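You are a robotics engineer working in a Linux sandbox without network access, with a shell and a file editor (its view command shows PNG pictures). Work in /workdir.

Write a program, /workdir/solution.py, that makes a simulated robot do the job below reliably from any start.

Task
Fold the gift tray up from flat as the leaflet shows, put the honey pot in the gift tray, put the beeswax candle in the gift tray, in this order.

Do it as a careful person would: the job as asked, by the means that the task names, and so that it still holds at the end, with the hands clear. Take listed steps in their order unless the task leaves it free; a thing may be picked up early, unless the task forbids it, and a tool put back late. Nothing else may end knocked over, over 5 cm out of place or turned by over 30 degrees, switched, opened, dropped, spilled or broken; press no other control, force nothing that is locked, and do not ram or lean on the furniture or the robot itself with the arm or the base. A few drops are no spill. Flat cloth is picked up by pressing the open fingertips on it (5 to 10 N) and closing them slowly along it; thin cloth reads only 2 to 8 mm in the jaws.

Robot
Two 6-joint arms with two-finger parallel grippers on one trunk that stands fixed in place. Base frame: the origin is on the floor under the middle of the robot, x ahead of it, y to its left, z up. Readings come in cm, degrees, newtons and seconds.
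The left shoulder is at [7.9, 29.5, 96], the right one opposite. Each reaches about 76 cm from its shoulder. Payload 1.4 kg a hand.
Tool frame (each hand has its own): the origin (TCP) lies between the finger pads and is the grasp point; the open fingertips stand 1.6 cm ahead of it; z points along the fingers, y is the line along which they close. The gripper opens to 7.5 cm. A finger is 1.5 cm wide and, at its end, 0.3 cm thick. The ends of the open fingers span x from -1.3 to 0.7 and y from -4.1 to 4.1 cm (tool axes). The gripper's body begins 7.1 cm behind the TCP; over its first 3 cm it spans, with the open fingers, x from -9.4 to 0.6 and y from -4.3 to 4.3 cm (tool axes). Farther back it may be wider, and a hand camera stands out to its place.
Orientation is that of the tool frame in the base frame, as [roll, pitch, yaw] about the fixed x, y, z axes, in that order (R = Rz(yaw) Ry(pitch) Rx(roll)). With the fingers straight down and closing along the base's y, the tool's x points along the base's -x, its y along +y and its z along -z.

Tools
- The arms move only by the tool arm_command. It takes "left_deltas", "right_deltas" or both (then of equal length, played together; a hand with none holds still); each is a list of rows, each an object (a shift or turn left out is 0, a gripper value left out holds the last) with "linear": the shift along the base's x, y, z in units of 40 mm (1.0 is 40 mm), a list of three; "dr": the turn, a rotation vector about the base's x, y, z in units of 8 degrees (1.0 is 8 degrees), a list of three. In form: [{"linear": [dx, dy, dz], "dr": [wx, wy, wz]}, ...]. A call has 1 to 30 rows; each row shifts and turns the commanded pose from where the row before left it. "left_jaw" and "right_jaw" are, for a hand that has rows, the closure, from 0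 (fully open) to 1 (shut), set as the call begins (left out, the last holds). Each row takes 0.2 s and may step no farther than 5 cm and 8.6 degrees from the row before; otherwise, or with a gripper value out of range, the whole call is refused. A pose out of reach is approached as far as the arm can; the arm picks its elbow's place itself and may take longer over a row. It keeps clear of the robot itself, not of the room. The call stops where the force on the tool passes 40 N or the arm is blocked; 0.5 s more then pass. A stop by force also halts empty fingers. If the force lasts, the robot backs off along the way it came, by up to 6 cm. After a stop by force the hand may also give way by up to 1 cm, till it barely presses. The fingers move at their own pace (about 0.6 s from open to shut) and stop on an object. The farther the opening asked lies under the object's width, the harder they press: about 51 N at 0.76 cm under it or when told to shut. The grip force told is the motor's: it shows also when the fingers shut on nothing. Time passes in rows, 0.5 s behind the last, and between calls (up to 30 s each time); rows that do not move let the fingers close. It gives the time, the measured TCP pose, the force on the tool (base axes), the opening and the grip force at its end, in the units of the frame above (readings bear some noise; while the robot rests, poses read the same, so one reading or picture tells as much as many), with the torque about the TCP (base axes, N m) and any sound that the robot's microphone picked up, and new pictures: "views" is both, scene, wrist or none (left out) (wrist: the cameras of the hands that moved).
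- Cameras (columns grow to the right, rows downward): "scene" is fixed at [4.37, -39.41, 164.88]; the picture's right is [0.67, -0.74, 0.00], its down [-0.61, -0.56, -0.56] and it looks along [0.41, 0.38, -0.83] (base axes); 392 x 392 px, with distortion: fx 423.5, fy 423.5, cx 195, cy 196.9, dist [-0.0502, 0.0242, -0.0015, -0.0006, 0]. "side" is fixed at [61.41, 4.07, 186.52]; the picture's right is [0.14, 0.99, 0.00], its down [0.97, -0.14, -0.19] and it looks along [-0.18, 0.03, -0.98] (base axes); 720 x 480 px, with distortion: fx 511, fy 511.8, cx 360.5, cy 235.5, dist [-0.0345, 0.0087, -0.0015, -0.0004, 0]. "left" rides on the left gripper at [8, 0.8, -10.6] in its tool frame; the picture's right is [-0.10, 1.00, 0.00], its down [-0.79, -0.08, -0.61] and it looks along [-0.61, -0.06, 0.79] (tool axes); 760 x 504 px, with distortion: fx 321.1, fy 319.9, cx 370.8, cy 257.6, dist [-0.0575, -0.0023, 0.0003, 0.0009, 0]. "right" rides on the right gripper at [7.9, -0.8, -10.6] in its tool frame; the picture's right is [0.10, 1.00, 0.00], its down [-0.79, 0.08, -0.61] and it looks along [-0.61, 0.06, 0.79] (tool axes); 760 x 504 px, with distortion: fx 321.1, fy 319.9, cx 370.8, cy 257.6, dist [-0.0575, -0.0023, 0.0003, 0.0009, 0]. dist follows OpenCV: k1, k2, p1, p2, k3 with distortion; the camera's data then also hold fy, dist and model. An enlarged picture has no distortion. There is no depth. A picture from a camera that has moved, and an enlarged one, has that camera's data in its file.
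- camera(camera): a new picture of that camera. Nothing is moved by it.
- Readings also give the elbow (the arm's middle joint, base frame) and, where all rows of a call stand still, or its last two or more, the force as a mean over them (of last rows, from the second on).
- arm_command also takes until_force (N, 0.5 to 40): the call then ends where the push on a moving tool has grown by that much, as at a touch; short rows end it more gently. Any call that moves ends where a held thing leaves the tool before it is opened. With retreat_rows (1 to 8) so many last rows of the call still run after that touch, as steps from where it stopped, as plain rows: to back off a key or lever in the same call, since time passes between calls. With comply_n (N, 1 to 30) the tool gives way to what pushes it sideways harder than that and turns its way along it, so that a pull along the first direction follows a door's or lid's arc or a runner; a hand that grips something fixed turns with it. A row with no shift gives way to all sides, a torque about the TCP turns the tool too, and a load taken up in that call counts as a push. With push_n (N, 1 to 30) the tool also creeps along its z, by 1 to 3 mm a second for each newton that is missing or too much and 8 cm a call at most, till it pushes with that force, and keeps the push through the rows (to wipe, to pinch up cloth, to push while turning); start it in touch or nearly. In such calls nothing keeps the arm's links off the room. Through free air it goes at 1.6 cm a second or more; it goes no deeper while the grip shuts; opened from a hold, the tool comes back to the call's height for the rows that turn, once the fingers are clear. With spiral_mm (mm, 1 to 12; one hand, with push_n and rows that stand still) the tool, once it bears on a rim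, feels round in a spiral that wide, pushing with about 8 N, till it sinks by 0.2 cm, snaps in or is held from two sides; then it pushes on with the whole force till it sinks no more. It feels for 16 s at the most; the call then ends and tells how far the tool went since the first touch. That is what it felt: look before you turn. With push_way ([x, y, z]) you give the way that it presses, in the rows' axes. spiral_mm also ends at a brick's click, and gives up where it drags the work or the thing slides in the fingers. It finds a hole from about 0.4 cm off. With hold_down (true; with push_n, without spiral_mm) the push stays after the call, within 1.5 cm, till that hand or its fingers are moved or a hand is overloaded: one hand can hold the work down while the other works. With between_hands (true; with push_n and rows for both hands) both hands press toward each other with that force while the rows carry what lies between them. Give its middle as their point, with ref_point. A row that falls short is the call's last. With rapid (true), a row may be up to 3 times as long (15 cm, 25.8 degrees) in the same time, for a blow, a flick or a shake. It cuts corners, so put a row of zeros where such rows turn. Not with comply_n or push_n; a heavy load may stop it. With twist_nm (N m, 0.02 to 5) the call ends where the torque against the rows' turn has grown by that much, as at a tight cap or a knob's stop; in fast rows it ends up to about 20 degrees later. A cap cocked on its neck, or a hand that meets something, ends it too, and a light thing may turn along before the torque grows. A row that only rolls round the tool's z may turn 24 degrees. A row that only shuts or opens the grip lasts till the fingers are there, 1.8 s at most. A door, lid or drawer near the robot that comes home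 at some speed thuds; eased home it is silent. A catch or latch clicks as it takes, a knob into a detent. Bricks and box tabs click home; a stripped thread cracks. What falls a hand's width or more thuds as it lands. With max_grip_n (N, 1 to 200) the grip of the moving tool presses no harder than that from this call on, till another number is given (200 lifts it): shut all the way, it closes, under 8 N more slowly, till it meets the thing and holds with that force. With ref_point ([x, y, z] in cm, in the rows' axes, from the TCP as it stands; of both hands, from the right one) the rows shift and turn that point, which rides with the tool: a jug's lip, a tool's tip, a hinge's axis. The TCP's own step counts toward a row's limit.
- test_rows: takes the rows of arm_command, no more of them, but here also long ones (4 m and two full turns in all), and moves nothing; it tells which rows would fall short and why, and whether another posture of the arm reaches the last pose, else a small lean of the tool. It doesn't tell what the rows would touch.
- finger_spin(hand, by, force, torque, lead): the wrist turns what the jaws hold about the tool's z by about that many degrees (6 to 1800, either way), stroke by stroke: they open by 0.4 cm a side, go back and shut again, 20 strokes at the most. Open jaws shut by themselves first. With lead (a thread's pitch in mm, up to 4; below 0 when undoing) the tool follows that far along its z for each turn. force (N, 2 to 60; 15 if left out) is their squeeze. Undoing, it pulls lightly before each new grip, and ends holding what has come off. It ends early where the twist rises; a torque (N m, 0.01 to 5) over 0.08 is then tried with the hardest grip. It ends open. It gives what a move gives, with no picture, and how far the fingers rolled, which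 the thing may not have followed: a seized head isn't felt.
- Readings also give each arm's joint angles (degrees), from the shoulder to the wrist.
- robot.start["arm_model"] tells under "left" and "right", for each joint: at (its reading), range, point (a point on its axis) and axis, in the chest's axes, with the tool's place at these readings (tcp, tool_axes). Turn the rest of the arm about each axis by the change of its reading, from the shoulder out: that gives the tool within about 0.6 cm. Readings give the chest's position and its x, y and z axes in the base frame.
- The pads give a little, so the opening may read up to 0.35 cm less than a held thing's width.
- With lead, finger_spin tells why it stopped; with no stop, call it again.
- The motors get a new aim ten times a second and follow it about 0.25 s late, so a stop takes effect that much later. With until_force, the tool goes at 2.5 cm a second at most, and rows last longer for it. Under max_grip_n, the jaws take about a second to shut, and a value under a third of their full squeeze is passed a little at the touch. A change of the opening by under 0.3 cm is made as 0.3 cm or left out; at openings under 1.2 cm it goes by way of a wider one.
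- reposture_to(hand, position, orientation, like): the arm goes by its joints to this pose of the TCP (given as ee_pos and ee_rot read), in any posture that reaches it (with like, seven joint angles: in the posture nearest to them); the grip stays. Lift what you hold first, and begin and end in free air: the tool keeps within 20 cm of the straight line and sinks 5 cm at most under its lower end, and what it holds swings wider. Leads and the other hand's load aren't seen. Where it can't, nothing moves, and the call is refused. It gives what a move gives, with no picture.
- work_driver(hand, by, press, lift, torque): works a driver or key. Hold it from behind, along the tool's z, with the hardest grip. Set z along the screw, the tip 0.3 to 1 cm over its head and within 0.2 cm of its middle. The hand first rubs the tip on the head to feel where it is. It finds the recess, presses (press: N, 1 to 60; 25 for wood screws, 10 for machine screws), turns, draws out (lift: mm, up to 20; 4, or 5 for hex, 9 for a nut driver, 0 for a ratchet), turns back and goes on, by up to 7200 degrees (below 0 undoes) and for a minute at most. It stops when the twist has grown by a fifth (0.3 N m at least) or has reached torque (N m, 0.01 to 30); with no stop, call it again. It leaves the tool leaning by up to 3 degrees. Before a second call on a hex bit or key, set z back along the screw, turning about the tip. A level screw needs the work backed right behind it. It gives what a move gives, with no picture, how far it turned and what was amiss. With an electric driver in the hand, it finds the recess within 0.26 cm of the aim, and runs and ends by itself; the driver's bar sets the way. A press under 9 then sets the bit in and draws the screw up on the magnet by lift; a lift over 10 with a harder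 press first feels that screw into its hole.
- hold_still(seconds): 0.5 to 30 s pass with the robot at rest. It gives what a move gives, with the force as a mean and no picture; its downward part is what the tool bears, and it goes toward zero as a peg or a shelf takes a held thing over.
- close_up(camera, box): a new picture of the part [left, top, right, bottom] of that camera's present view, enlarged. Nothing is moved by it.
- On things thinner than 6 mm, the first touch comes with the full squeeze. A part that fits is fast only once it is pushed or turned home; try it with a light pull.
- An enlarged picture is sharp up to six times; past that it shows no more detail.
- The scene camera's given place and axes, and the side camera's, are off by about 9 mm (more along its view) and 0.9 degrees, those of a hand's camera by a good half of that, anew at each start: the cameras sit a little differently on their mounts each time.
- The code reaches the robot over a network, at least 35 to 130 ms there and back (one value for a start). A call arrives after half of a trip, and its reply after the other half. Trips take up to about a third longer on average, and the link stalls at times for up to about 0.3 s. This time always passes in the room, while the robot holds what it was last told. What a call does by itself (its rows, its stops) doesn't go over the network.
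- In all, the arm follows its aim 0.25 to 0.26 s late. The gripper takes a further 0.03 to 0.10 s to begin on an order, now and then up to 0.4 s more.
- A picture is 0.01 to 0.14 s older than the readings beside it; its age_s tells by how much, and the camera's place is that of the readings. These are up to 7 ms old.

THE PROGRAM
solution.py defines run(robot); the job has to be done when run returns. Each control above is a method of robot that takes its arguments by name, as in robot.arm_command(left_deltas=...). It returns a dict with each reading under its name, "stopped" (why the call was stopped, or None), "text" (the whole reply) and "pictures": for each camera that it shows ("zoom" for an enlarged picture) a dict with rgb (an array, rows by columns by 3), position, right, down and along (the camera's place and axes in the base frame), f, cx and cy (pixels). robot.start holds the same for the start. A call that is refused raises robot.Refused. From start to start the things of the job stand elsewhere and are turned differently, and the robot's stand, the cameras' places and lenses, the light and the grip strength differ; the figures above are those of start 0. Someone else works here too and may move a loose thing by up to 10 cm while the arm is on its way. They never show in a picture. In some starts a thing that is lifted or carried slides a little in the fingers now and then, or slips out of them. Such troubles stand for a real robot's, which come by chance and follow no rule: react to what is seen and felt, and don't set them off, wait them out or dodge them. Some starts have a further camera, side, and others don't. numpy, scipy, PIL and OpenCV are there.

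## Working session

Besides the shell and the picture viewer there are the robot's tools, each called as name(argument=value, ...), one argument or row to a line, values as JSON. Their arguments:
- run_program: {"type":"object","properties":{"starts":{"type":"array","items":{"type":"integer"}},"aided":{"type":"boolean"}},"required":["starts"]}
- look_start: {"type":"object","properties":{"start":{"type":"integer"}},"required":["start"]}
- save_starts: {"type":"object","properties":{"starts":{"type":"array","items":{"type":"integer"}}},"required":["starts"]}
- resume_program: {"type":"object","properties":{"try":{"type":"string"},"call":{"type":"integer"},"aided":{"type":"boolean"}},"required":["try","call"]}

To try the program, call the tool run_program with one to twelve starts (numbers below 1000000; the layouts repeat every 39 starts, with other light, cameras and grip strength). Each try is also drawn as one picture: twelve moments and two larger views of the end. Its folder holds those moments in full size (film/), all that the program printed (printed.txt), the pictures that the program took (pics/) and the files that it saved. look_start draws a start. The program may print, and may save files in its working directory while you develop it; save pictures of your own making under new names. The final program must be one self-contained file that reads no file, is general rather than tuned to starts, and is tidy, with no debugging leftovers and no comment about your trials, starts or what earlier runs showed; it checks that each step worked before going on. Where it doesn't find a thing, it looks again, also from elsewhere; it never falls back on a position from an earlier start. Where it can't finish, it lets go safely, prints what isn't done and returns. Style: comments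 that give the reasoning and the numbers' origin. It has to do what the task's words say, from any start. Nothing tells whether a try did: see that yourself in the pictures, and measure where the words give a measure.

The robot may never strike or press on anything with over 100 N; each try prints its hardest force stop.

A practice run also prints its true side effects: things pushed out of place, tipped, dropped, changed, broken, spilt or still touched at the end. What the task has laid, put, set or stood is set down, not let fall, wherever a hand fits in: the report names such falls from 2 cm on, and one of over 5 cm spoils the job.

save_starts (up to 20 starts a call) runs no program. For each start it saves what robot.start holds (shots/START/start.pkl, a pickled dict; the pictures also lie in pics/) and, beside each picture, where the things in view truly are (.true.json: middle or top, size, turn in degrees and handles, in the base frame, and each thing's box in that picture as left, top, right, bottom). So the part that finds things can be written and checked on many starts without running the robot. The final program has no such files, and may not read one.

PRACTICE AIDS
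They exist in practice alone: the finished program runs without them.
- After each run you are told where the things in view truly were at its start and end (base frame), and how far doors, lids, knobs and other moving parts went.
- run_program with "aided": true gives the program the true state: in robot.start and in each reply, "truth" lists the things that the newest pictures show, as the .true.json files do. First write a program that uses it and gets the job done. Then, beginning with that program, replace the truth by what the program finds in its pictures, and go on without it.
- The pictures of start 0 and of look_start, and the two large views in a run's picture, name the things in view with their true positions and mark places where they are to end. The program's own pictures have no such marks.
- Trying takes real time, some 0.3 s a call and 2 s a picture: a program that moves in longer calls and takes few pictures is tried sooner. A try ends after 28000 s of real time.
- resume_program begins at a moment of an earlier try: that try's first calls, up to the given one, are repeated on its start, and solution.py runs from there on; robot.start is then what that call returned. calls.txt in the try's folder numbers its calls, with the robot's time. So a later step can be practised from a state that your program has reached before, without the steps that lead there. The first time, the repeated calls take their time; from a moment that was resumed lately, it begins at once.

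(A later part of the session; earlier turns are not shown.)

run_program(
  starts=[0,5,23,16,25,26],
  aided=true,
)

```text
start 0: the program ran to its end; ended at 651 s after 498 calls; force stops 0; side effects: none; picture: runs/052_start0/film.png
truly, at the start (base frame, cm): gift tray middle [51.4, 8.2, 74.1], turned 42.0 degrees; honey pot middle [49.9, 48.1, 77.2], turned -69.0 degrees; gift tray inside top [51.1, 8.5, 74.3], turned 42.0 degrees; beeswax candle middle [48.4, -13.5, 76.7], turned -87.0 degrees; gift tray back wall middle [45.9, 14.4, 74.1], turned to -0.0 degrees (shut 90.0, open 0.0); gift tray left back ear middle [37.8, 7.0, 74.1], turned to 0.0 degrees (shut 90.0, open 0.0); gift tray right back ear middle [54.2, 21.6, 74.1], turned to -0.0 degrees (shut 90.0, open 0.0); gift tray left outer wall middle [42.8, 0.6, 74.1], turned to 0.0 degrees (shut 90.0, open 0.0); gift tray left wall top middle [40.6, -1.4, 74.1], turned to -0.0 degrees (shut 90.0, open 0.0); gift tray left inner wall middle [38.4, -3.3, 74.1], turned to -0.0 degrees (shut 90.0, open 0.0); gift tray right outer wall middle [60.0, 15.9, 74.1], turned to 0.0 degrees (shut 90.0, open 0.0); gift tray right wall top middle [62.2, 17.8, 74.1], turned to -0.0 degrees (shut 90.0, open 0.0); gift tray front wall middle [56.9, 2.0, 74.1], turned to -0.0 degrees (shut 90.0, open 0.0); gift tray left front ear middle [48.6, -5.2, 74.1], turned to -0.0 degrees (shut 90.0, open 0.0); gift tray right inner wall middle [64.4, 19.8, 74.1], turned to -0.0 degrees (shut 90.0, open 0.0); gift tray right front ear middle [65.0, 9.4, 74.1], turned to -0.0 degrees (shut 90.0, open 0.0)
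truly, at the end (base frame, cm): gift tray middle [35.5, 4.1, 74.1], turned -90.0 degrees; honey pot middle [49.9, 48.1, 77.2], turned -69.0 degrees; gift tray inside top [35.9, 4.1, 74.3], turned -90.0 degrees; beeswax candle middle [48.1, -14.0, 76.7], turned -79.0 degrees; gift tray left inner wall middle [35.5, 20.2, 78.7], turned to 1.1 degrees (shut 90.0, open 0.0); gift tray right wall top middle [35.5, -4.4, 79.5], turned to 86.6 degrees (shut 90.0, open 0.0); gift tray left wall top middle [35.5, 17.8, 77.1], turned to 1.1 degrees (shut 90.0, open 0.0); gift tray right outer wall middle [35.5, -4.8, 76.8], turned to 89.4 degrees (shut 90.0, open 0.0); gift tray right inner wall middle [35.5, -4.0, 76.9], turned to 92.6 degrees (shut 90.0, open 0.0); gift tray right front ear middle [32.2, -4.4, 76.8], turned to 89.5 degrees (shut 90.0, open 0.0); gift tray left front ear middle [32.2, 12.9, 76.8], turned to 83.9 degrees (shut 90.0, open 0.0); gift tray left back ear middle [38.8, 12.9, 76.8], turned to 83.8 degrees (shut 90.0, open 0.0); gift tray right back ear middle [38.8, -4.4, 76.8], turned to 89.5 degrees (shut 90.0, open 0.0); gift tray left outer wall middle [35.5, 15.2, 75.5], turned to 31.2 degrees (shut 90.0, open 0.0); gift tray front wall middle [29.7, 4.1, 76.8], turned to 88.0 degrees (shut 90.0, open 0.0); gift tray back wall middle [41.2, 4.1, 76.8], turned to 88.0 degrees (shut 90.0, open 0.0)
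truly, parts that move: gift tray back wall turns from 90 (shut) to 0 (open) degrees: -0 at the start, -0 to 146.3 on the way, 88 at the end; gift tray left back ear turns from 90 (shut) to 0 (open) degrees: 0 at the start, -27.6 to 146.3 on the way, 83.8 at the end; gift tray right back ear turns from 90 (shut) to 0 (open) degrees: -0 at the start, -27.6 to 147.2 on the way, 89.5 at the end; gift tray left outer wall turns from 90 (shut) to 0 (open) degrees: 0 at the start, -4.2 to 62.3 on the way, 31.2 at the end; gift tray left wall top turns from 90 (shut) to 0 (open) degrees: -0 at the start, -0 to 1.3 on the way, 1.1 at the end; gift tray left inner wall turns from 90 (shut) to 0 (open) degrees: -0 at the start, -0 to 1.4 on the way, 1.1 at the end; gift tray right outer wall turns from 90 (shut) to 0 (open) degrees: 0 at the start, -0.1 to 91.2 on the way, 89.4 at the end; gift tray right wall top turns from 90 (shut) to 0 (open) degrees: -0 at the start, -0 to 95.7 on the way, 86.6 at the end
second_wall: no posture was found to tip the blank up
second_wall: no posture was found to tip the blank up
roll_end: no posture was found to roll an end
roll_end: no posture was found to roll an end
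roll_end: no posture was found to roll an end
roll_end: no posture was found to roll an end
roll_end: no posture was found to roll an end
roll_end: no posture was found to roll an end
GAVE UP in step 23 roll_end did not succeed

start 5: the program ran to its end; ended at 287 s after 265 calls; force stops 0; side effects: none; picture: runs/052_start5/film.png
truly, at the start (base frame, cm): gift tray middle [32.2, 11.4, 74.1], turned -67.0 degrees; honey pot middle [39.8, 35.5, 77.2], turned -59.0 degrees; gift tray inside top [32.6, 11.6, 74.3], turned -67.0 degrees; beeswax candle middle [39.9, -23.2, 76.7], turned -86.0 degrees; gift tray right front ear middle [29.0, -1.9, 74.1], turned to -0.0 degrees (shut 90.0, open 0.0); gift tray right wall top middle [37.9, -1.9, 74.1], turned to -0.0 degrees (shut 90.0, open 0.0); gift tray right outer wall middle [36.8, 0.9, 74.1], turned to 0.0 degrees (shut 90.0, open 0.0); gift tray right inner wall middle [39.1, -4.6, 74.1], turned to -0.0 degrees (shut 90.0, open 0.0); gift tray front wall middle [24.6, 8.1, 74.1], turned to -0.0 degrees (shut 90.0, open 0.0); gift tray right back ear middle [44.1, 4.6, 74.1], turned to -0.0 degrees (shut 90.0, open 0.0); gift tray back wall middle [39.8, 14.7, 74.1], turned to -0.0 degrees (shut 90.0, open 0.0); gift tray left front ear middle [20.4, 18.3, 74.1], turned to -0.0 degrees (shut 90.0, open 0.0); gift tray left inner wall middle [25.3, 27.4, 74.1], turned to -0.0 degrees (shut 90.0, open 0.0); gift tray left outer wall middle [27.7, 22.0, 74.1], turned to 0.0 degrees (shut 90.0, open 0.0); gift tray left wall top middle [26.5, 24.7, 74.1], turned to -0.0 degrees (shut 90.0, open 0.0); gift tray left back ear middle [35.4, 24.7, 74.1], turned to 0.0 degrees (shut 90.0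, open 0.0)
truly, at the end (base frame, cm): gift tray middle [31.5, -0.3, 74.2], turned -4.0 degrees; honey pot middle [39.8, 35.5, 77.2], turned -59.0 degrees; gift tray inside top [31.6, 0.1, 74.3], turned -4.0 degrees; beeswax candle middle [39.9, -23.2, 76.7], turned -86.0 degrees; gift tray back wall middle [32.1, 8.0, 74.2], turned to -0.0 degrees (shut 90.0, open 0.0); gift tray front wall middle [30.9, -8.6, 74.2], turned to 0.1 degrees (shut 90.0, open 0.0); gift tray left back ear middle [21.2, 8.6, 74.2], turned to 0.1 degrees (shut 90.0, open 0.0); gift tray left front ear middle [20.0, -7.7, 74.3], turned to 1.1 degrees (shut 90.0, open 0.0); gift tray right front ear middle [41.9, -9.2, 74.2], turned to 0.2 degrees (shut 90.0, open 0.0); gift tray right back ear middle [43.0, 7.1, 74.2], turned to 0.1 degrees (shut 90.0, open 0.0); gift tray left outer wall middle [20.1, 0.5, 74.2], turned to -0.9 degrees (shut 90.0, open 0.0); gift tray right outer wall middle [43.0, -1.1, 74.2], turned to 0.2 degrees (shut 90.0, open 0.0); gift tray left wall top middle [17.1, 0.7, 74.1], turned to 0.1 degrees (shut 90.0, open 0.0); gift tray right wall top middle [46.0, -1.3, 74.2], turned to -0.0 degrees (shut 90.0, open 0.0); gift tray left inner wall middle [14.2, 0.9, 74.1], turned to -0.0 degrees (shut 90.0, open 0.0); gift tray right inner wall middle [48.9, -1.5, 74.2], turned to 0.1 degrees (shut 90.0, open 0.0)
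truly, parts that move: gift tray right front ear turns from 90 (shut) to 0 (open) degrees: -0 at the start, -0.1 to 0.2 on the way, 0.2 at the end; gift tray right wall top turns from 90 (shut) to 0 (open) degrees: -0 at the start, -0.3 to -0 on the way, -0 at the end; gift tray right outer wall turns from 90 (shut) to 0 (open) degrees: 0 at the start, -0.1 to 0.2 on the way, 0.2 at the end; gift tray right inner wall turns from 90 (shut) to 0 (open) degrees: -0 at the start, -0 to 0.3 on the way, 0.1 at the end; gift tray front wall turns from 90 (shut) to 0 (open) degrees: -0 at the start, -0.1 to 0.2 on the way, 0.1 at the end; gift tray right back ear turns from 90 (shut) to 0 (open) degrees: -0 at the start, -0.1 to 0.1 on the way, 0.1 at the end; gift tray back wall turns from 90 (shut) to 0 (open) degrees: -0 at the start, -0 to 0.4 on the way, -0 at the end; gift tray left front ear turns from 90 (shut) to 0 (open) degrees: -0 at the start, -0 to 1.3 on the way, 1.1 at the end
first_wall: a move ended early (right hand out of reach, approached as far as the arm can)
first_wall: the tray was not seen
first_wall: the blank did not tip up
first_wall: the blank did not tip up
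first_wall: the tray was not seen
first_wall: the tray was not seen
GAVE UP in step 10 first_wall did not succeed

start 23: the program ran to its end; ended at 859 s after 597 calls; force stops 0; side effects: none; picture: runs/052_start23/film.png
truly, at the start (base frame, cm): gift tray middle [33.9, 12.4, 74.1], turned -83.0 degrees; honey pot middle [43.3, 40.4, 77.2], turned -102.0 degrees; gift tray inside top [34.3, 12.5, 74.3], turned -83.0 degrees; beeswax candle middle [45.0, -23.7, 76.7], turned -67.0 degrees; gift tray left inner wall middle [31.9, 29.7, 74.1], turned to -0.0 degrees (shut 90.0, open 0.0); gift tray left wall top middle [32.3, 26.8, 74.1], turned to -0.0 degrees (shut 90.0, open 0.0); gift tray left outer wall middle [32.6, 23.8, 74.1], turned to 0.0 degrees (shut 90.0, open 0.0); gift tray right inner wall middle [35.9, -4.9, 74.1], turned to -0.0 degrees (shut 90.0, open 0.0); gift tray left front ear middle [24.6, 22.4, 74.1], turned to -0.0 degrees (shut 90.0, open 0.0); gift tray left back ear middle [40.8, 24.2, 74.1], turned to 0.0 degrees (shut 90.0, open 0.0); gift tray right wall top middle [35.6, -2.0, 74.1], turned to -0.0 degrees (shut 90.0, open 0.0)
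truly, at the end (base frame, cm): gift tray middle [38.5, 0.1, 74.1], turned 76.0 degrees; honey pot middle [39.6, 3.4, 77.5], turned 158.0 degrees; gift tray inside top [38.1, 0.2, 74.3], turned 76.0 degrees; beeswax candle middle [37.8, -3.4, 77.0], turned -6.0 degrees; gift tray left wall top middle [36.5, -8.2, 79.5], turned to 88.5 degrees (shut 90.0, open 0.0); gift tray right wall top middle [40.5, 8.4, 79.5], turned to 87.3 degrees (shut 90.0, open 0.0); gift tray left outer wall middle [36.4, -8.5, 76.8], turned to 89.5 degrees (shut 90.0, open 0.0); gift tray left front ear middle [39.6, -8.9, 76.7], turned to 89.5 degrees (shut 90.0, open 0.0); gift tray left inner wall middle [36.6, -7.8, 76.9], turned to 90.8 degrees (shut 90.0, open 0.0); gift tray right back ear middle [37.4, 9.1, 76.7], turned to 89.5 degrees (shut 90.0, open 0.0); gift tray right outer wall middle [40.6, 8.7, 76.8], turned to 89.5 degrees (shut 90.0, open 0.0); gift tray right inner wall middle [40.5, 8.0, 76.9], turned to 91.9 degrees (shut 90.0, open 0.0); gift tray left back ear middle [33.4, -7.4, 76.7], turned to 89.5 degrees (shut 90.0, open 0.0); gift tray right front ear middle [43.7, 7.6, 76.7], turned to 89.5 degrees (shut 90.0, open 0.0); gift tray back wall middle [33.0, 1.4, 76.8], turned to 89.3 degrees (shut 90.0, open 0.0); gift tray front wall middle [44.0, -1.3, 76.8], turned to 89.4 degrees (shut 90.0, open 0.0)
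truly, parts that move: gift tray left inner wall turns from 90 (shut) to 0 (open) degrees: -0 at the start, -0 to 106 on the way, 90.8 at the end; gift tray left wall top turns from 90 (shut) to 0 (open) degrees: -0 at the start, -0.7 to 99.9 on the way, 88.5 at the end; gift tray left outer wall turns from 90 (shut) to 0 (open) degrees: 0 at the start, -7.6 to 90.5 on the way, 89.5 at the end; gift tray right inner wall turns from 90 (shut) to 0 (open) degrees: -0 at the start, -0 to 110.4 on the way, 91.9 at the end; gift tray left front ear turns from 90 (shut) to 0 (open) degrees: -0 at the start, -25.7 to 147.7 on the way, 89.5 at the end; gift tray left back ear turns from 90 (shut) to 0 (open) degrees: 0 at the start, -44.9 to 148 on the way, 89.5 at the end; gift tray right wall top turns from 90 (shut) to 0 (open) degrees: -0 at the start, -0.3 to 93.9 on the way, 87.3 at the end; gift tray back wall turns from 90 (shut) to 0 (open) degrees: -0 at the start, -0 to 151.1 on the way, 89.3 at the end
first_wall: a move ended early (left hand out of reach, approached as far as the arm can)
first_wall: no posture was found to seesaw the blank
fold_ear: the fingers missed the card
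finished after 26 steps

start 16: the program ran to its end; ended at 244 s after 183 calls; force stops 0; side effects: none; picture: runs/052_start16/film.png
truly, at the start (base frame, cm): gift tray middle [39.2, 3.5, 74.1], turned 82.0 degrees; honey pot middle [43.7, 39.5, 77.2], turned -59.0 degrees; gift tray inside top [38.8, 3.6, 74.3], turned 82.0 degrees; beeswax candle middle [41.6, -22.6, 76.7], turned -75.0 degrees; gift tray left back ear middle [29.5, -6.2, 74.1], turned to 0.0 degrees (shut 90.0, open 0.0); gift tray left outer wall middle [37.5, -7.9, 74.1], turned to 0.0 degrees (shut 90.0, open 0.0); gift tray left wall top middle [37.1, -10.8, 74.1], turned to -0.0 degrees (shut 90.0, open 0.0); gift tray back wall middle [30.9, 4.7, 74.1], turned to -0.0 degrees (shut 90.0, open 0.0); gift tray left inner wall middle [36.7, -13.7, 74.1], turned to -0.0 degrees (shut 90.0, open 0.0); gift tray right back ear middle [32.6, 15.5, 74.1], turned to -0.0 degrees (shut 90.0, open 0.0); gift tray right outer wall middle [40.8, 14.9, 74.1], turned to 0.0 degrees (shut 90.0, open 0.0); gift tray right wall top middle [41.2, 17.9, 74.1], turned to -0.0 degrees (shut 90.0, open 0.0); gift tray right inner wall middle [41.6, 20.8, 74.1], turned to -0.0 degrees (shut 90.0, open 0.0); gift tray left front ear middle [45.7, -8.5, 74.1], turned to -0.0 degrees (shut 90.0, open 0.0); gift tray front wall middle [47.4, 2.4, 74.1], turned to -0.0 degrees (shut 90.0, open 0.0); gift tray right front ear middle [48.8, 13.2, 74.1], turned to -0.0 degrees (shut 90.0, open 0.0)
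truly, at the end (base frame, cm): gift tray middle [30.7, 0.5, 74.2], turned 6.0 degrees; honey pot middle [43.7, 39.5, 77.2], turned -59.0 degrees; gift tray inside top [30.7, 0.9, 74.3], turned 6.0 degrees; beeswax candle middle [41.6, -22.6, 76.7], turned -75.0 degrees; gift tray back wall middle [29.8, 8.7, 74.2], turned to 0.0 degrees (shut 90.0, open 0.0); gift tray front wall middle [31.6, -7.8, 74.2], turned to -0.0 degrees (shut 90.0, open 0.0); gift tray left front ear middle [20.7, -8.8, 74.2], turned to 0.4 degrees (shut 90.0, open 0.0); gift tray right back ear middle [40.8, 9.7, 74.2], turned to 0.4 degrees (shut 90.0, open 0.0); gift tray left back ear middle [18.9, 7.4, 74.2], turned to 0.5 degrees (shut 90.0, open 0.0); gift tray right front ear middle [42.5, -6.5, 74.2], turned to 0.2 degrees (shut 90.0, open 0.0); gift tray left outer wall middle [19.3, -0.7, 74.2], turned to -0.8 degrees (shut 90.0, open 0.0); gift tray right outer wall middle [42.1, 1.7, 74.2], turned to 0.2 degrees (shut 90.0, open 0.0); gift tray left wall top middle [16.3, -1.1, 74.1], turned to -1.3 degrees (shut 90.0, open 0.0); gift tray right wall top middle [45.1, 2.0, 74.2], turned to 0.0 degrees (shut 90.0, open 0.0); gift tray left inner wall middle [13.4, -1.4, 74.0], turned to -0.6 degrees (shut 90.0, open 0.0); gift tray right inner wall middle [48.0, 2.3, 74.2], turned to -0.0 degrees (shut 90.0, open 0.0)
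truly, parts that move: gift tray left back ear turns from 90 (shut) to 0 (open) degrees: 0 at the start, 0 to 0.5 on the way, 0.5 at the end; gift tray left outer wall turns from 90 (shut) to 0 (open) degrees: 0 at the start, -4.2 to 0.2 on the way, -0.8 at the end; gift tray left wall top turns from 90 (shut) to 0 (open) degrees: -0 at the start, -3.3 to 0.2 on the way, -1.3 at the end; gift tray back wall turns from 90 (shut) to 0 (open) degrees: -0 at the start, -0 to -0 on the way, 0 at the end; gift tray left inner wall turns from 90 (shut) to 0 (open) degrees: -0 at the start, -0.6 to 0.2 on the way, -0.6 at the end; gift tray right back ear turns from 90 (shut) to 0 (open) degrees: -0 at the start, -0.1 to 0.4 on the way, 0.4 at the end; gift tray right outer wall turns from 90 (shut) to 0 (open) degrees: 0 at the start, 0 to 0.3 on the way, 0.2 at the end; gift tray right wall top turns from 90 (shut) to 0 (open) degrees: -0 at the start, -0 to 0.1 on the way, 0 at the end
first_wall: the tray was not seen
first_wall: the tray was not seen
first_wall: the tray was not seen
first_wall: the tray was not seen
first_wall: the tray was not seen
first_wall: the tray was not seen
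GAVE UP in step 9 first_wall did not succeed

start 25: the program ran to its end; ended at 770 s after 550 calls; force stops 0; side effects: none; picture: runs/052_start25/film.png
truly, at the start (base frame, cm): gift tray middle [37.9, 3.3, 74.1], turned -122.0 degrees; honey pot middle [41.7, 35.5, 77.2], turned -75.0 degrees; gift tray inside top [38.2, 3.1, 74.3], turned -122.0 degrees; beeswax candle middle [38.7, -29.1, 76.7], turned -88.0 degrees; gift tray right inner wall middle [28.6, -11.4, 74.1], turned to -0.0 degrees (shut 90.0, open 0.0); gift tray right wall top middle [30.2, -8.9, 74.1], turned to -0.0 degrees (shut 90.0, open 0.0); gift tray left front ear middle [36.8, 17.0, 74.1], turned to -0.0 degrees (shut 90.0, open 0.0); gift tray right outer wall middle [31.7, -6.4, 74.1], turned to 0.0 degrees (shut 90.0, open 0.0); gift tray front wall middle [30.8, 7.7, 74.1], turned to -0.0 degrees (shut 90.0, open 0.0); gift tray right front ear middle [25.1, -1.6, 74.1], turned to -0.0 degrees (shut 90.0, open 0.0); gift tray right back ear middle [38.9, -10.3, 74.1], turned to -0.0 degrees (shut 90.0, open 0.0); gift tray left outer wall middle [44.0, 13.1, 74.1], turned to 0.0 degrees (shut 90.0, open 0.0); gift tray left wall top middle [45.6, 15.6, 74.1], turned to -0.0 degrees (shut 90.0, open 0.0); gift tray left inner wall middle [47.1, 18.1, 74.1], turned to -0.0 degrees (shut 90.0, open 0.0); gift tray back wall middle [44.9, -1.1, 74.1], turned to -0.0 degrees (shut 90.0, open 0.0); gift tray left back ear middle [50.6, 8.3, 74.1], turned to 0.0 degrees (shut 90.0, open 0.0)
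truly, at the end (base frame, cm): gift tray middle [36.1, 0.6, 74.1], turned -91.0 degrees; honey pot middle [36.3, 4.1, 77.5], turned -155.0 degrees; gift tray inside top [36.5, 0.5, 74.3], turned -91.0 degrees; beeswax candle middle [36.3, -3.1, 77.0], turned -87.0 degrees; gift tray right wall top middle [35.9, -8.0, 79.5], turned to 87.7 degrees (shut 90.0, open 0.0); gift tray left wall top middle [36.2, 9.1, 79.5], turned to 88.8 degrees (shut 90.0, open 0.0); gift tray right outer wall middle [35.9, -8.3, 76.8], turned to 89.5 degrees (shut 90.0, open 0.0); gift tray right inner wall middle [35.9, -7.6, 76.9], turned to 91.5 degrees (shut 90.0, open 0.0); gift tray left outer wall middle [36.2, 9.4, 76.8], turned to 89.4 degrees (shut 90.0, open 0.0); gift tray right front ear middle [32.7, -7.9, 76.7], turned to 89.5 degrees (shut 90.0, open 0.0); gift tray left inner wall middle [36.2, 8.7, 76.9], turned to 90.4 degrees (shut 90.0, open 0.0); gift tray left front ear middle [33.0, 9.1, 76.7], turned to 89.5 degrees (shut 90.0, open 0.0); gift tray right back ear middle [39.1, -8.0, 76.7], turned to 89.5 degrees (shut 90.0, open 0.0); gift tray left back ear middle [39.4, 9.0, 76.7], turned to 89.5 degrees (shut 90.0, open 0.0); gift tray front wall middle [30.4, 0.7, 76.8], turned to 89.4 degrees (shut 90.0, open 0.0); gift tray back wall middle [41.8, 0.5, 76.8], turned to 89.3 degrees (shut 90.0, open 0.0)
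truly, parts that move: gift tray right inner wall turns from 90 (shut) to 0 (open) degrees: -0 at the start, -0 to 110.4 on the way, 91.5 at the end; gift tray right wall top turns from 90 (shut) to 0 (open) degrees: -0 at the start, -0 to 99.8 on the way, 87.7 at the end; gift tray left front ear turns from 90 (shut) to 0 (open) degrees: -0 at the start, -23.2 to 148 on the way, 89.5 at the end; gift tray right outer wall turns from 90 (shut) to 0 (open) degrees: 0 at the start, -4.5 to 90.5 on the way, 89.5 at the end; gift tray front wall turns from 90 (shut) to 0 (open) degrees: -0 at the start, -0 to 144.6 on the way, 89.4 at the end; gift tray right front ear turns from 90 (shut) to 0 (open) degrees: -0 at the start, -23.2 to 148.1 on the way, 89.5 at the end; gift tray right back ear turns from 90 (shut) to 0 (open) degrees: -0 at the start, -27.6 to 147.6 on the way, 89.5 at the end; gift tray left outer wall turns from 90 (shut) to 0 (open) degrees: 0 at the start, -0.1 to 91.7 on the way, 89.4 at the end
first_wall: the tray was not seen
first_wall: no posture was found to seesaw the blank
second_wall: no posture was found to tip the blank up
finished after 22 steps

start 26: the program ran to its end; ended at 681 s after 445 calls; force stops 0; side effects: none; picture: runs/052_start26/film.png
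truly, at the start (base frame, cm): gift tray middle [37.5, 0.0, 74.1], turned 90.0 degrees; honey pot middle [44.4, 38.1, 77.2], turned -116.0 degrees; gift tray inside top [37.1, 0.0, 74.3], turned 90.0 degrees; beeswax candle middle [41.9, -25.0, 76.7], turned -80.0 degrees; gift tray right inner wall middle [37.4, 17.4, 74.1], turned to -0.0 degrees (shut 90.0, open 0.0); gift tray right wall top middle [37.4, 14.4, 74.1], turned to -0.0 degrees (shut 90.0, open 0.0); gift tray right outer wall middle [37.4, 11.5, 74.1], turned to 0.0 degrees (shut 90.0, open 0.0); gift tray right back ear middle [29.3, 10.9, 74.1], turned to -0.0 degrees (shut 90.0, open 0.0); gift tray right front ear middle [45.6, 11.0, 74.1], turned to -0.0 degrees (shut 90.0, open 0.0); gift tray back wall middle [29.2, -0.1, 74.1], turned to -0.0 degrees (shut 90.0, open 0.0); gift tray front wall middle [45.8, 0.0, 74.1], turned to -0.0 degrees (shut 90.0, open 0.0); gift tray left inner wall middle [37.6, -17.5, 74.1], turned to -0.0 degrees (shut 90.0, open 0.0); gift tray left back ear middle [29.4, -11.1, 74.1], turned to 0.0 degrees (shut 90.0, open 0.0); gift tray left wall top middle [37.6, -14.5, 74.1], turned to -0.0 degrees (shut 90.0, open 0.0); gift tray left outer wall middle [37.6, -11.5, 74.1], turned to 0.0 degrees (shut 90.0, open 0.0); gift tray left front ear middle [45.7, -11.0, 74.1], turned to -0.0 degrees (shut 90.0, open 0.0)
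truly, at the end (base frame, cm): gift tray middle [34.4, 0.2, 74.1], turned -91.0 degrees; honey pot middle [44.4, 38.1, 77.2], turned -116.0 degrees; gift tray inside top [34.8, 0.2, 74.3], turned -91.0 degrees; beeswax candle middle [41.9, -25.0, 76.7], turned -80.0 degrees; gift tray left wall top middle [34.5, 8.7, 79.5], turned to 86.8 degrees (shut 90.0, open 0.0); gift tray right inner wall middle [34.2, -16.1, 78.4], turned to 1.2 degrees (shut 90.0, open 0.0); gift tray right wall top middle [34.2, -13.6, 76.9], turned to 1.2 degrees (shut 90.0, open 0.0); gift tray left outer wall middle [34.5, 9.1, 76.8], turned to 89.4 degrees (shut 90.0, open 0.0); gift tray left front ear middle [31.2, 8.8, 76.8], turned to 89.5 degrees (shut 90.0, open 0.0); gift tray left inner wall middle [34.5, 8.3, 76.9], turned to 92.4 degrees (shut 90.0, open 0.0); gift tray right front ear middle [30.9, -8.7, 76.8], turned to 78.5 degrees (shut 90.0, open 0.0); gift tray left back ear middle [37.8, 8.7, 76.8], turned to 89.5 degrees (shut 90.0, open 0.0); gift tray right back ear middle [37.5, -8.6, 76.8], turned to 83.9 degrees (shut 90.0, open 0.0); gift tray right outer wall middle [34.2, -11.0, 75.4], turned to 28.6 degrees (shut 90.0, open 0.0); gift tray front wall middle [28.6, 0.3, 76.8], turned to 87.1 degrees (shut 90.0, open 0.0); gift tray back wall middle [40.1, 0.1, 76.8], turned to 88.0 degrees (shut 90.0, open 0.0)
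truly, parts that move: gift tray right inner wall turns from 90 (shut) to 0 (open) degrees: -0 at the start, -0 to 1.3 on the way, 1.2 at the end; gift tray right wall top turns from 90 (shut) to 0 (open) degrees: -0 at the start, -0 to 1.3 on the way, 1.2 at the end; gift tray right outer wall turns from 90 (shut) to 0 (open) degrees: 0 at the start, -5.5 to 62.7 on the way, 28.6 at the end; gift tray right back ear turns from 90 (shut) to 0 (open) degrees: -0 at the start, -33.1 to 146.4 on the way, 83.9 at the end; gift tray right front ear turns from 90 (shut) to 0 (open) degrees: -0 at the start, -24.1 to 148.2 on the way, 78.5 at the end; gift tray back wall turns from 90 (shut) to 0 (open) degrees: -0 at the start, -0 to 148.2 on the way, 88 at the end; gift tray front wall turns from 90 (shut) to 0 (open) degrees: -0 at the start, -0 to 144.9 on the way, 87.1 at the end; gift tray left inner wall turns from 90 (shut) to 0 (open) degrees: -0 at the start, -0 to 111.3 on the way, 92.4 at the end
survey: the blank, the table's edge, the pot or the candle was not found
first_wall: the tray was not seen
roll_end: no posture was found to roll an end
roll_end: no posture was found to roll an end
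roll_end: no posture was found to roll an end
roll_end: no posture was found to roll an end
roll_end: no posture was found to roll an end
roll_end: no posture was found to roll an end
GAVE UP in step 24 roll_end did not succeed
```

```bash
cd /workdir && ./sum.sh 052 0 | cut -c1-170;  ./sum.sh 052 26 | cut -c1-170; ./sum.sh 052 5 | cut -c1-170; ./sum.sh 052 16 | cut -c1-170 | head -8
```

```text
## 052_start0
0@0 survey  (51.1,8.4) y42.2
1@14 slide  (44.2,3.6) y19.4
2@28 slide  (37.1,3.9) y0.2
3@46 first_wall   W63/1 | W64/1
4@87 second_wall -1 **no posture was found to tip the blank up second_wall:1369 choose:1854 choose:993**  W63/1 | W64/1
5@134 second_wall -1 **no posture was found to tip the blank up second_wall:1369 choose:1854 choose:993**  W63/1 | W64/1
6@183 second_wall -1  W62/62 | W63/64
7@214 turn_across  (35.2,9.8) y-89.3 W59/62 | W61/63
8@227 turn_across  (34.9,4.1) y-89.7 W58/62 | W60/63
9@240 set_wall 1  W84/62 E-13/-12/0/0 | W86/63 E-11/-11/1/0
10@263 set_wall -1  W84/85 E-12/-13/-7/-5 | W86/85 E-11/-11/-8/-8
11@286 fold_ear 1 1  E83/-12/-7/-4 | E85/-11/-8/-8
12@304 fold_ear 1 -1  E83/-12/86/-4 | E85/-11/86/-8
13@322 fold_ear -1 1  E82/84/85/-5 | E85/85/86/-8
14@340 fold_ear -1 -1  E82/84/85/83 | E85/84/86/86
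15@358 raise_end 1  E82/84/85/84 O31/0/1/0/1/1 | E84/84/85/85 O31/1/1/1/0/0
16@372 raise_end -1  E82/85/84/84 O30/1/1/31/2/2 | E84/84/85/85 O31/1/1/32/1/1
17@387 roll_end 1 (left) click (35.1,4.5) y-89.7 W88/88 O89/90/90/30/3/3 | W88/88 O89/87/93/31/1/1
18@432 roll_end -1 **no posture was found to roll an end roll_end:1555 pin:1451 choose:1854 choose:993** (35.1,4.4) y-89.8 W88/88 O90/90/90/30/3/3 | W88/88 O89/87/93/31/1
19@443 roll_end -1 **no posture was found to roll an end roll_end:1555 pin:1451 choose:1854 choose:993** (35.1,4.4) y-89.8 W88/88 O90/90/90/30/3/3 | W88/88 O89/87/93/31/1
20@454 roll_end -1 **no posture was found to roll an end roll_end:1555 pin:1451 choose:1854 choose:993** (35.1,4.4) y-89.8 W88/88 O90/90/90/30/3/3 | W88/88 O89/87/93/31/1
21@465 roll_end -1 **no posture was found to roll an end roll_end:1555 pin:1451 choose:1854 choose:993** (35.1,4.4) y-89.8 W88/89 O90/90/90/30/3/3 | W88/88 O89/87/93/31/1
22@476 roll_end -1 **no posture was found to roll an end roll_end:1555 pin:1451 choose:1854 choose:993** (35.1,4.4) y-89.9 W88/88 O90/90/90/30/3/3 | W88/88 O89/87/93/31/1
23@487 roll_end -1 **no posture was found to roll an end roll_end:1555 pin:1451 choose:1854 choose:993** (35.1,4.4) y-89.9 W88/88 O90/90/90/30/3/3 | W88/88 O89/87/93/31/1
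 <run_path>.Failed: roll_end did not succeed
## 052_start26
0@0 survey  **the blank, the table's edge, the pot or the candle was not found survey:1115** (38.1,0.3) y91.0 
1@26 survey  (38.1,0.3) y-89.1
2@40 slide  (32.5,1.0) y-46.0
3@54 slide  (30.5,-0.2) y-10.1
4@68 slide  (30.9,-0.1) y-2.1
5@82 first_wall  **the tray was not seen first_wall:1346 scoop:1298 look:1043**  |
6@108 first_wall   W63/1 | W64/1
7@137 second_wall -1  W63/63 | W63/64
8@168 turn_across  (32.7,0.2) y43.7 W63/61 | W63/64
9@181 turn_across  (35.1,0.2) y89.7 W60/61 | W62/63
10@194 set_wall 1  W86/61 E-11/-9/1/0 | W86/63 E-10/-10/1/1
11@217 set_wall -1  W86/85 E-11/-8/-16/-16 | W86/87 E-10/-10/-14/-14
12@240 fold_ear 1 1  E84/-8/-16/-16 | E87/-9/-14/-14
13@258 fold_ear 1 -1  E85/-8/84/-16 | E87/-9/85/-14
14@276 fold_ear -1 1  E85/85/84/-16 | E86/86/85/-14
15@294 fold_ear -1 -1  E84/86/84/82 | E86/86/85/85
16@312 raise_end 1  E85/86/85/82 O32/1/2/-1/1/2 | E86/86/84/85 O32/1/1/0/1/0
17@326 raise_end -1  E84/86/85/83 O31/2/2/32/1/2 | E86/85/84/84 O32/1/1/32/1/1
18@340 roll_end 1 (left) click (34.9,0.3) y89.8 W88/87 O90/90/90/29/1/1 | W87/88 O89/87/92/29/1/1
19@379 roll_end -1 **no posture was found to roll an end roll_end:1555 pin:1451 choose:1854 choose:993** (34.9,0.3) y89.8 W88/87 O90/90/90/28/2/2 | W87/88 O89/87/92/29/1/
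20@390 roll_end -1 **no posture was found to roll an end roll_end:1555 pin:1451 choose:1854 choose:993** (34.9,0.4) y89.9 W88/87 O90/90/90/28/2/2 | W87/88 O89/87/92/29/1/
21@401 roll_end -1 **no posture was found to roll an end roll_end:1555 pin:1451 choose:1854 choose:993** (34.9,0.4) y89.9 W88/88 O90/90/90/28/2/2 | W87/88 O89/87/92/29/1/
22@412 roll_end -1 **no posture was found to roll an end roll_end:1555 pin:1451 choose:1854 choose:993** (34.9,0.4) y89.9 W88/87 O90/90/90/28/2/2 | W87/88 O89/87/92/29/1/
23@423 roll_end -1 **no posture was found to roll an end roll_end:1555 pin:1451 choose:1854 choose:993** (34.9,0.4) y89.9 W88/88 O91/90/90/27/2/2 | W87/88 O89/87/92/29/1/
24@434 roll_end -1 **no posture was found to roll an end roll_end:1555 pin:1451 choose:1854 choose:993** (34.9,0.4) y89.9 W88/88 O90/90/90/27/2/3 | W87/88 O89/87/92/29/1/
 <run_path>.Failed: roll_end did not succeed
## 052_start5
0@0 survey  (31.4,11.5) y-66.5
1@14 slide  (30.0,1.5) y-26.1
2@28 slide  (29.9,-0.2) y-11.7
3@42 slide  (30.9,0.1) y-4.0
4@56 first_wall  [right hand out of reach, approached as far as the arm can=r] **a move ended early (right hand out of reach, approached as far as the arm can) first_wall
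5@83 slide  (31.4,-0.2) y-2.7
6@101 first_wall  **the tray was not seen first_wall:1346 scoop:1298 look:1043**  |
7@123 first_wall  **the blank did not tip up first_wall:1346 scoop:1299**  W0/-1 |
8@182 first_wall  **the blank did not tip up first_wall:1346 scoop:1299**  W0/-1 |
9@216 first_wall  **the tray was not seen first_wall:1346 scoop:1298 look:1043**  |
10@242 first_wall  **the tray was not seen first_wall:1346 scoop:1298 look:1043**  W0/-1 |
 <run_path>.Failed: first_wall did not succeed
## 052_start16
0@0 survey  (40.4,3.1) y81.4
1@14 slide  (36.5,-0.5) y52.4
2@28 slide  (34.7,-1.1) y23.9
3@42 slide  (31.7,0.3) y6.0
4@60 first_wall  **the tray was not seen first_wall:1346 scoop:1298 look:1043**  |
5@82 first_wall  **the tray was not seen first_wall:1346 scoop:1298 look:1043**  |
6@103 first_wall  **the tray was not seen first_wall:1346 scoop:1298 look:1043**  |
```

```bash
cd /workdir && ./sum.sh 052 23 | cut -c1-170;  ./sum.sh 052 25 | cut -c1-170 | head -12
```

```text
## 052_start23
0@0 survey  (33.6,12.6) y-82.9
1@14 slide  (30.0,1.8) y-43.3
2@28 slide  (29.8,-0.6) y-13.0
3@42 slide  (31.0,0.0) y-2.1
4@60 first_wall  [left hand out of reach, approached as far as the arm can=ro] **a move ended early (left hand out of reach, approached as far as the arm can) first_wall:
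5@104 first_wall  **no posture was found to seesaw the blank first_wall:1335 choose:1854 choose:993**  W0/1 |
6@153 first_wall   W63/1 | W64/1
7@196 second_wall -1  W63/62 | W63/64
8@228 turn_across  (32.4,0.4) y43.3 W62/61 | W63/64
9@241 turn_across  (35.1,0.1) y89.3 W60/61 | W62/64
10@258 set_wall 1  W80/61 E-8/-9/1/1 | W80/63 E-8/-8/1/1
11@281 set_wall -1  W80/83 E-9/-10/-11/-11 | W80/85 E-8/-8/-10/-10
12@305 set_wall 1  W89/83 E-13/-18/-11/-11 | W89/85 E-20/-20/-10/-10
13@328 fold_ear 1 1  E84/-16/-11/-11 | E86/-20/-10/-10
14@346 fold_ear 1 -1  E85/-15/85/-11 | E86/-20/85/-10
15@364 set_wall 1  W89/83 E-1/-18/84/-11 | W90/85 E86/-20/85/-10
16@387 fold_ear 1 1 **the fingers missed the card fold_ear:1515 pinch:1255**  E85/-20/85/-11 | E86/-20/85/-10
17@405 fold_ear -1 1  E84/85/84/-11 | E86/86/85/-10
18@423 fold_ear -1 -1  E84/87/85/83 | E86/86/85/85
19@441 raise_end 1  E85/86/85/83 O32/1/3/-1/1/1 | E86/86/85/85 O32/1/1/0/1/0
20@455 raise_end -1  E85/86/85/83 O31/2/4/28/0/0 | E86/85/84/85 O32/1/1/27/1/1
21@469 roll_end 1 click (38.2,-0.4) y77.1 W87/87 O89/90/90/21/1/0 | W86/88 O89/88/92/21/1/1
22@505 raise_end -1  E89/86/89/83 O90/90/90/29/1/1 | E90/85/90/85 O89/88/92/29/1/1
23@519 roll_end -1 click (38.7,0.2) y76.9 W88/88 O89/90/90/90/90/90 | W89/89 O90/87/92/90/88/91
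24@555 put_in honey pot 
25@576 put_in beeswax candle 
FINISHED
## 052_start25
0@0 survey  (37.8,3.1) y57.5
1@14 slide  (31.6,0.1) y9.7
2@32 slide  (31.4,0.0) y2.0
3@50 first_wall  **the tray was not seen first_wall:1346 scoop:1298 look:1043**  |
4@80 first_wall  **no posture was found to seesaw the blank first_wall:1335 choose:1854 choose:993**  |
5@129 first_wall   W63/1 | W64/1
6@171 second_wall -1 **no posture was found to tip the blank up second_wall:1369 choose:1854 choose:993**  W63/1 | W64/1
7@216 second_wall -1  W63/63 | W63/64
8@252 turn_across  (32.8,0.1) y44.5 W62/62 | W63/64
9@265 turn_across  (35.3,0.0) y89.5 W61/62 | W62/64
10@278 set_wall 1  W86/61 E-10/-6/0/1 | W85/64 E-9/-9/1/1
```

```bash
cd /workdir && sed -n '/=== step 18 /,/=== step 19 /p' runs/052_start0*/out.txt | cut -c1-200; sed -n '/=== step 4 /,/=== step 5 /p' runs/052_start0*/out.txt | cut -c1-140 | uniq -c | head -30;  sed -n '/=== step 3 /,/=== step 4 /p' runs/052_start0*/out.txt | cut -c1-140 | uniq -c | head -40
```

```text
=== step 18 call 432 t582
>>> roll_end [-1]
   test right (row 6: the arm would meet the robot's body; short by 0.5 cm and 1.0 d
   test right (row 7: the arm would meet the robot's body; short by 2.8 cm and 5.0 d
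FAILED no posture was found to roll an end roll_end:1555 pin:1451 choose:1854 choose:993
436 t588 back_off:1738 r 34.2,-26.0,22.9 off 0.1,-0.1,-0.1 1° gap 0.0
438 t590 back_off:1738 l 33.9,26.0,22.7 off -0.2,-0.2,-0.3 1° gap 0.0
441 t594 review:1160 l 34.2,18.6,20.6 off 0.1,0.1,-0.3 0° gap 0.0
441 t594 review:1160 r 34.2,-9.7,20.6 off -0.2,0.1,-0.2 0° gap 0.0
443 fit166 l ok 156/182 m7 (35.1,4.4,0.0) y-89.8 W88/89 E89/84/89/83 O89/90/90/30/3/3
443 fit167 r ok 165/182 m4 (35.1,4.4,0.0) y-89.8 W88/88 E89/85/89/83 O90/90/90/30/3/3
   notice h? [49.6 48.7] T[49.9, 48.1, 77.2] b [ 48.1 -13.7] T[48.1, -14.0, 76.7] 0.0s
<<< (35.1,4.4,0.0) y-89.8 W88/88 E89/85/89/83 O90/90/90/30/3/3 | T (35.5,4.1,0.0) y-90.0 W88/88 E90/84/90/84 O89/87/93/31/1/1 edge 27.6
=== step 19 call 443 t594
      1 === step 4 call 87 t98
      1 >>> second_wall [-1]
      1    test left  (row 10: the arm would meet the other arm; short by 0.9 cm and 0.0 deg
      1    test left  (row 10: the arm would meet the other arm; short by 1.7 cm and 0.0 deg
      1    test left  (row 10: the arm would meet the other arm; short by 1.1 cm and 0.0 deg
      1    test left  (row 10: the arm would meet the other arm; short by 2.2 cm and 0.0 deg
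      1    test left  (row 10: the arm would meet the other arm; short by 2.3 cm and 0.0 deg
      1    test left  (row 10: the arm would meet the other arm; short by 2.0 cm and 0.0 deg
      1    test left  (row 10: the arm would meet the other arm; short by 0.9 cm and 0.0 deg
      1    test left  (row 10: the arm would meet the other arm; short by 2.0 cm and 0.0 deg
      1    test right (row 10: the arm would meet the other arm; short by 0.7 cm and 8.0 deg
      1    test left  (row 11: the arm would meet the other arm; short by 19.6 cm and 24.0 d
      1    test left  (row 10: the arm would meet the other arm; short by 0.9 cm and 0.0 deg
      1    test left  (row 10: the arm would meet the other arm; short by 1.5 cm and 0.0 deg
      1    test left  (row 11: the arm would meet the other arm; short by 18.2 cm and 30.0 d
      1    test right (row 10: the arm would meet the other arm; short by 0.2 cm and 3.0 deg
      1    test left  (row 10: the arm would meet the other arm; short by 0.9 cm and 0.0 deg
      1    test left  (row 10: the arm would meet the other arm; short by 2.3 cm and 0.0 deg
      1    test left  (row 10: the arm would meet the other arm; short by 2.4 cm and 0.0 deg
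      1    test left  (row 10: the arm would meet the other arm; short by 1.9 cm and 0.0 deg
      1    test left  (row 10: the arm would meet the other arm; short by 1.4 cm and 0.0 deg
      1    test left  (row 10: the arm would meet the other arm; short by 2.2 cm and 0.0 deg
      1    test left  (row 10: the arm would meet the other arm; short by 1.4 cm and 0.0 deg
      1    test left  (row 10: the arm would meet the other arm; short by 1.0 cm and 0.0 deg
      1    test left  (row 11: the arm would meet the other arm; short by 0.6 cm and 0.0 deg
      1    test left  (row 11: the arm would meet the other arm; short by 0.9 cm and 0.0 deg
      1    test left  (row 11: the arm would meet the other arm; short by 2.4 cm and 0.0 deg
      1    test left  (row 11: the arm would meet the other arm; short by 0.9 cm and 0.0 deg
      1    test left  (row 12: the arm would meet the other arm; short by 18.8 cm and 15.0 d
      1    test left  (row 11: the arm would meet the other arm; short by 2.4 cm and 0.0 deg
      1 === step 3 call 46 t58
      1 >>> first_wall []
      1    test left  (row 9: the arm would meet the other arm; short by 2.9 cm and 38.0 deg
      1    test left  (row 8: the arm would meet the other arm; short by 0.6 cm and 9.0 degr
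      1    test left  (row 9: the arm would meet the other arm; short by 2.5 cm and 30.0 deg
      1    test left  (row 9: the arm would meet the other arm; short by 2.6 cm and 33.0 deg
      1    test left  (row 8: the arm would meet the other arm; short by 0.4 cm and 7.0 degr
      1    test left  (row 8: the arm would meet the other arm; short by 0.7 cm and 10.0 deg
      1    test left  (row 9: the arm would meet the other arm; short by 2.7 cm and 35.0 deg
      1    test left  (row 9: the arm would meet the other arm; short by 2.6 cm and 34.0 deg
      1    test left  (row 9: the arm would meet the other arm; short by 0.4 cm and 8.0 degr
      1    test left  (row 9: the arm would meet the other arm; short by 0.6 cm and 11.0 deg
      1    test left  (row 10: the arm would meet the other arm; short by 2.8 cm and 35.0 de
      1    test left  (row 10: the arm would meet the other arm; short by 2.7 cm and 35.0 de
      1    test left  (row 10: the arm would meet the other arm; short by 10.3 cm and 0.0 de
      1    test right (row 9: the arm would meet the other arm; short by 0.5 cm and 8.0 degr
      1    test left  (row 10: the arm would meet the other arm; short by 9.6 cm and 0.0 deg
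      1    test left  (row 11: the arm would meet the other arm; short by 23.1 cm and 36.0 d
      1    test left  (row 8: the arm would meet the other arm; short by 0.3 cm and 5.0 degr
      1    test left  (row 8: the arm would meet the other arm; short by 0.6 cm and 9.0 degr
      1    test left  (row 9: the arm would meet the other arm; short by 2.3 cm and 28.0 deg
      1    choose seesaw the blank 240 best 4.7 took 4.5 [('wall', 1), 1.9] l cam-174 tilt27 way-55 r cam168 tilt35 way90
      1 67 t65 first_wall:1337 l 43.3,15.5,6.2 off -0.3,-0.0,-0.3 1° gap 5.51
      1 67 t65 first_wall:1337 r 28.6,-0.6,3.6 off -0.3,-0.1,-0.1 1° gap 0.0
      1 69 fit25 l ok 116/143 m4 (37.1,4.0,-0.0) y0.3 W1/0 E2/1/1/-1 O0/0/1/1/0/0
      1 69 fit26 r ok 123/155 m15 (37.0,4.0,0.0) y0.2 W1/1 E2/4/1/1 O0/0/1/1/0/0
      1 70 t68 first_wall:1340 l 43.3,15.5,3.2 off -0.1,-0.1,-0.0 0° gap 5.51
      1 70 t68 first_wall:1340 r 25.1,-0.6,0.6 off 0.0,-0.4,0.0 1° gap 0.0
      1 71 t70 tip:1344 r 25.1,-0.6,0.2 off -0.1,-0.4,-0.1 1° gap 0.0 F [ 0.  0. -2.]
      1 73 fit27 r ok 96/116 m6 (36.3,3.9,1.9) l1,-11 y-1.7 W1/2 E2/3/1/2 O0/0/1/1/-4/-4 | T (36.7,3.6,1.9) l12,0 y-2.0 E1/1/0/0 O0/0/0/-4/0/0
      1 73 fit28 l ok 74/113 m6 (36.3,4.0,1.9) l0,-11 y-1.6 W2/0 E3/2/2/1 O2/-1/-1/1/-4/-5
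      1 74 t72 scoop:1291 l 42.8,10.8,3.2 off -0.3,0.1,-0.2 1° gap 5.51
      1 75 t75 first_wall:1347 r 28.6,-0.6,3.6 off 0.1,0.1,0.2 1° gap 0.0
      1 76 t78 first_wall:1348 r 36.0,-10.2,20.6 off 0.1,-0.3,-0.1 1° gap 0.0
      1 77 t80 stand_up:1304 l 42.8,10.8,3.2 off -0.2,-0.1,0.0 1° gap 0.21
      1 78 fit29 r ok 139/172 m4 (36.9,2.9,0.7) l3,1 y-2.0 W30/0 E2/4/1/1 O0/0/1/1/0/0 | T (36.8,2.4,0.7) l4,0 y-3.0 W30/3 E1/1/2/0 O1/0/0/-1/0/0
      1 79 t81 stand_up:1308 r 35.9,-17.6,30.3 off 0.6,-0.1,0.0 1° gap 0.0
      1 80 t85 swing:1241 l 42.4,6.9,3.2 off 0.3,-1.0,0.6 3° gap 0.21
      1 82 t92 swing:1241 l 42.5,9.6,3.2 off 0.4,0.1,0.6 1° gap 0.21
      1 83 t94 let_go:1258 l 42.5,9.6,3.2 off 0.4,0.1,0.6 1° gap 3.02
```

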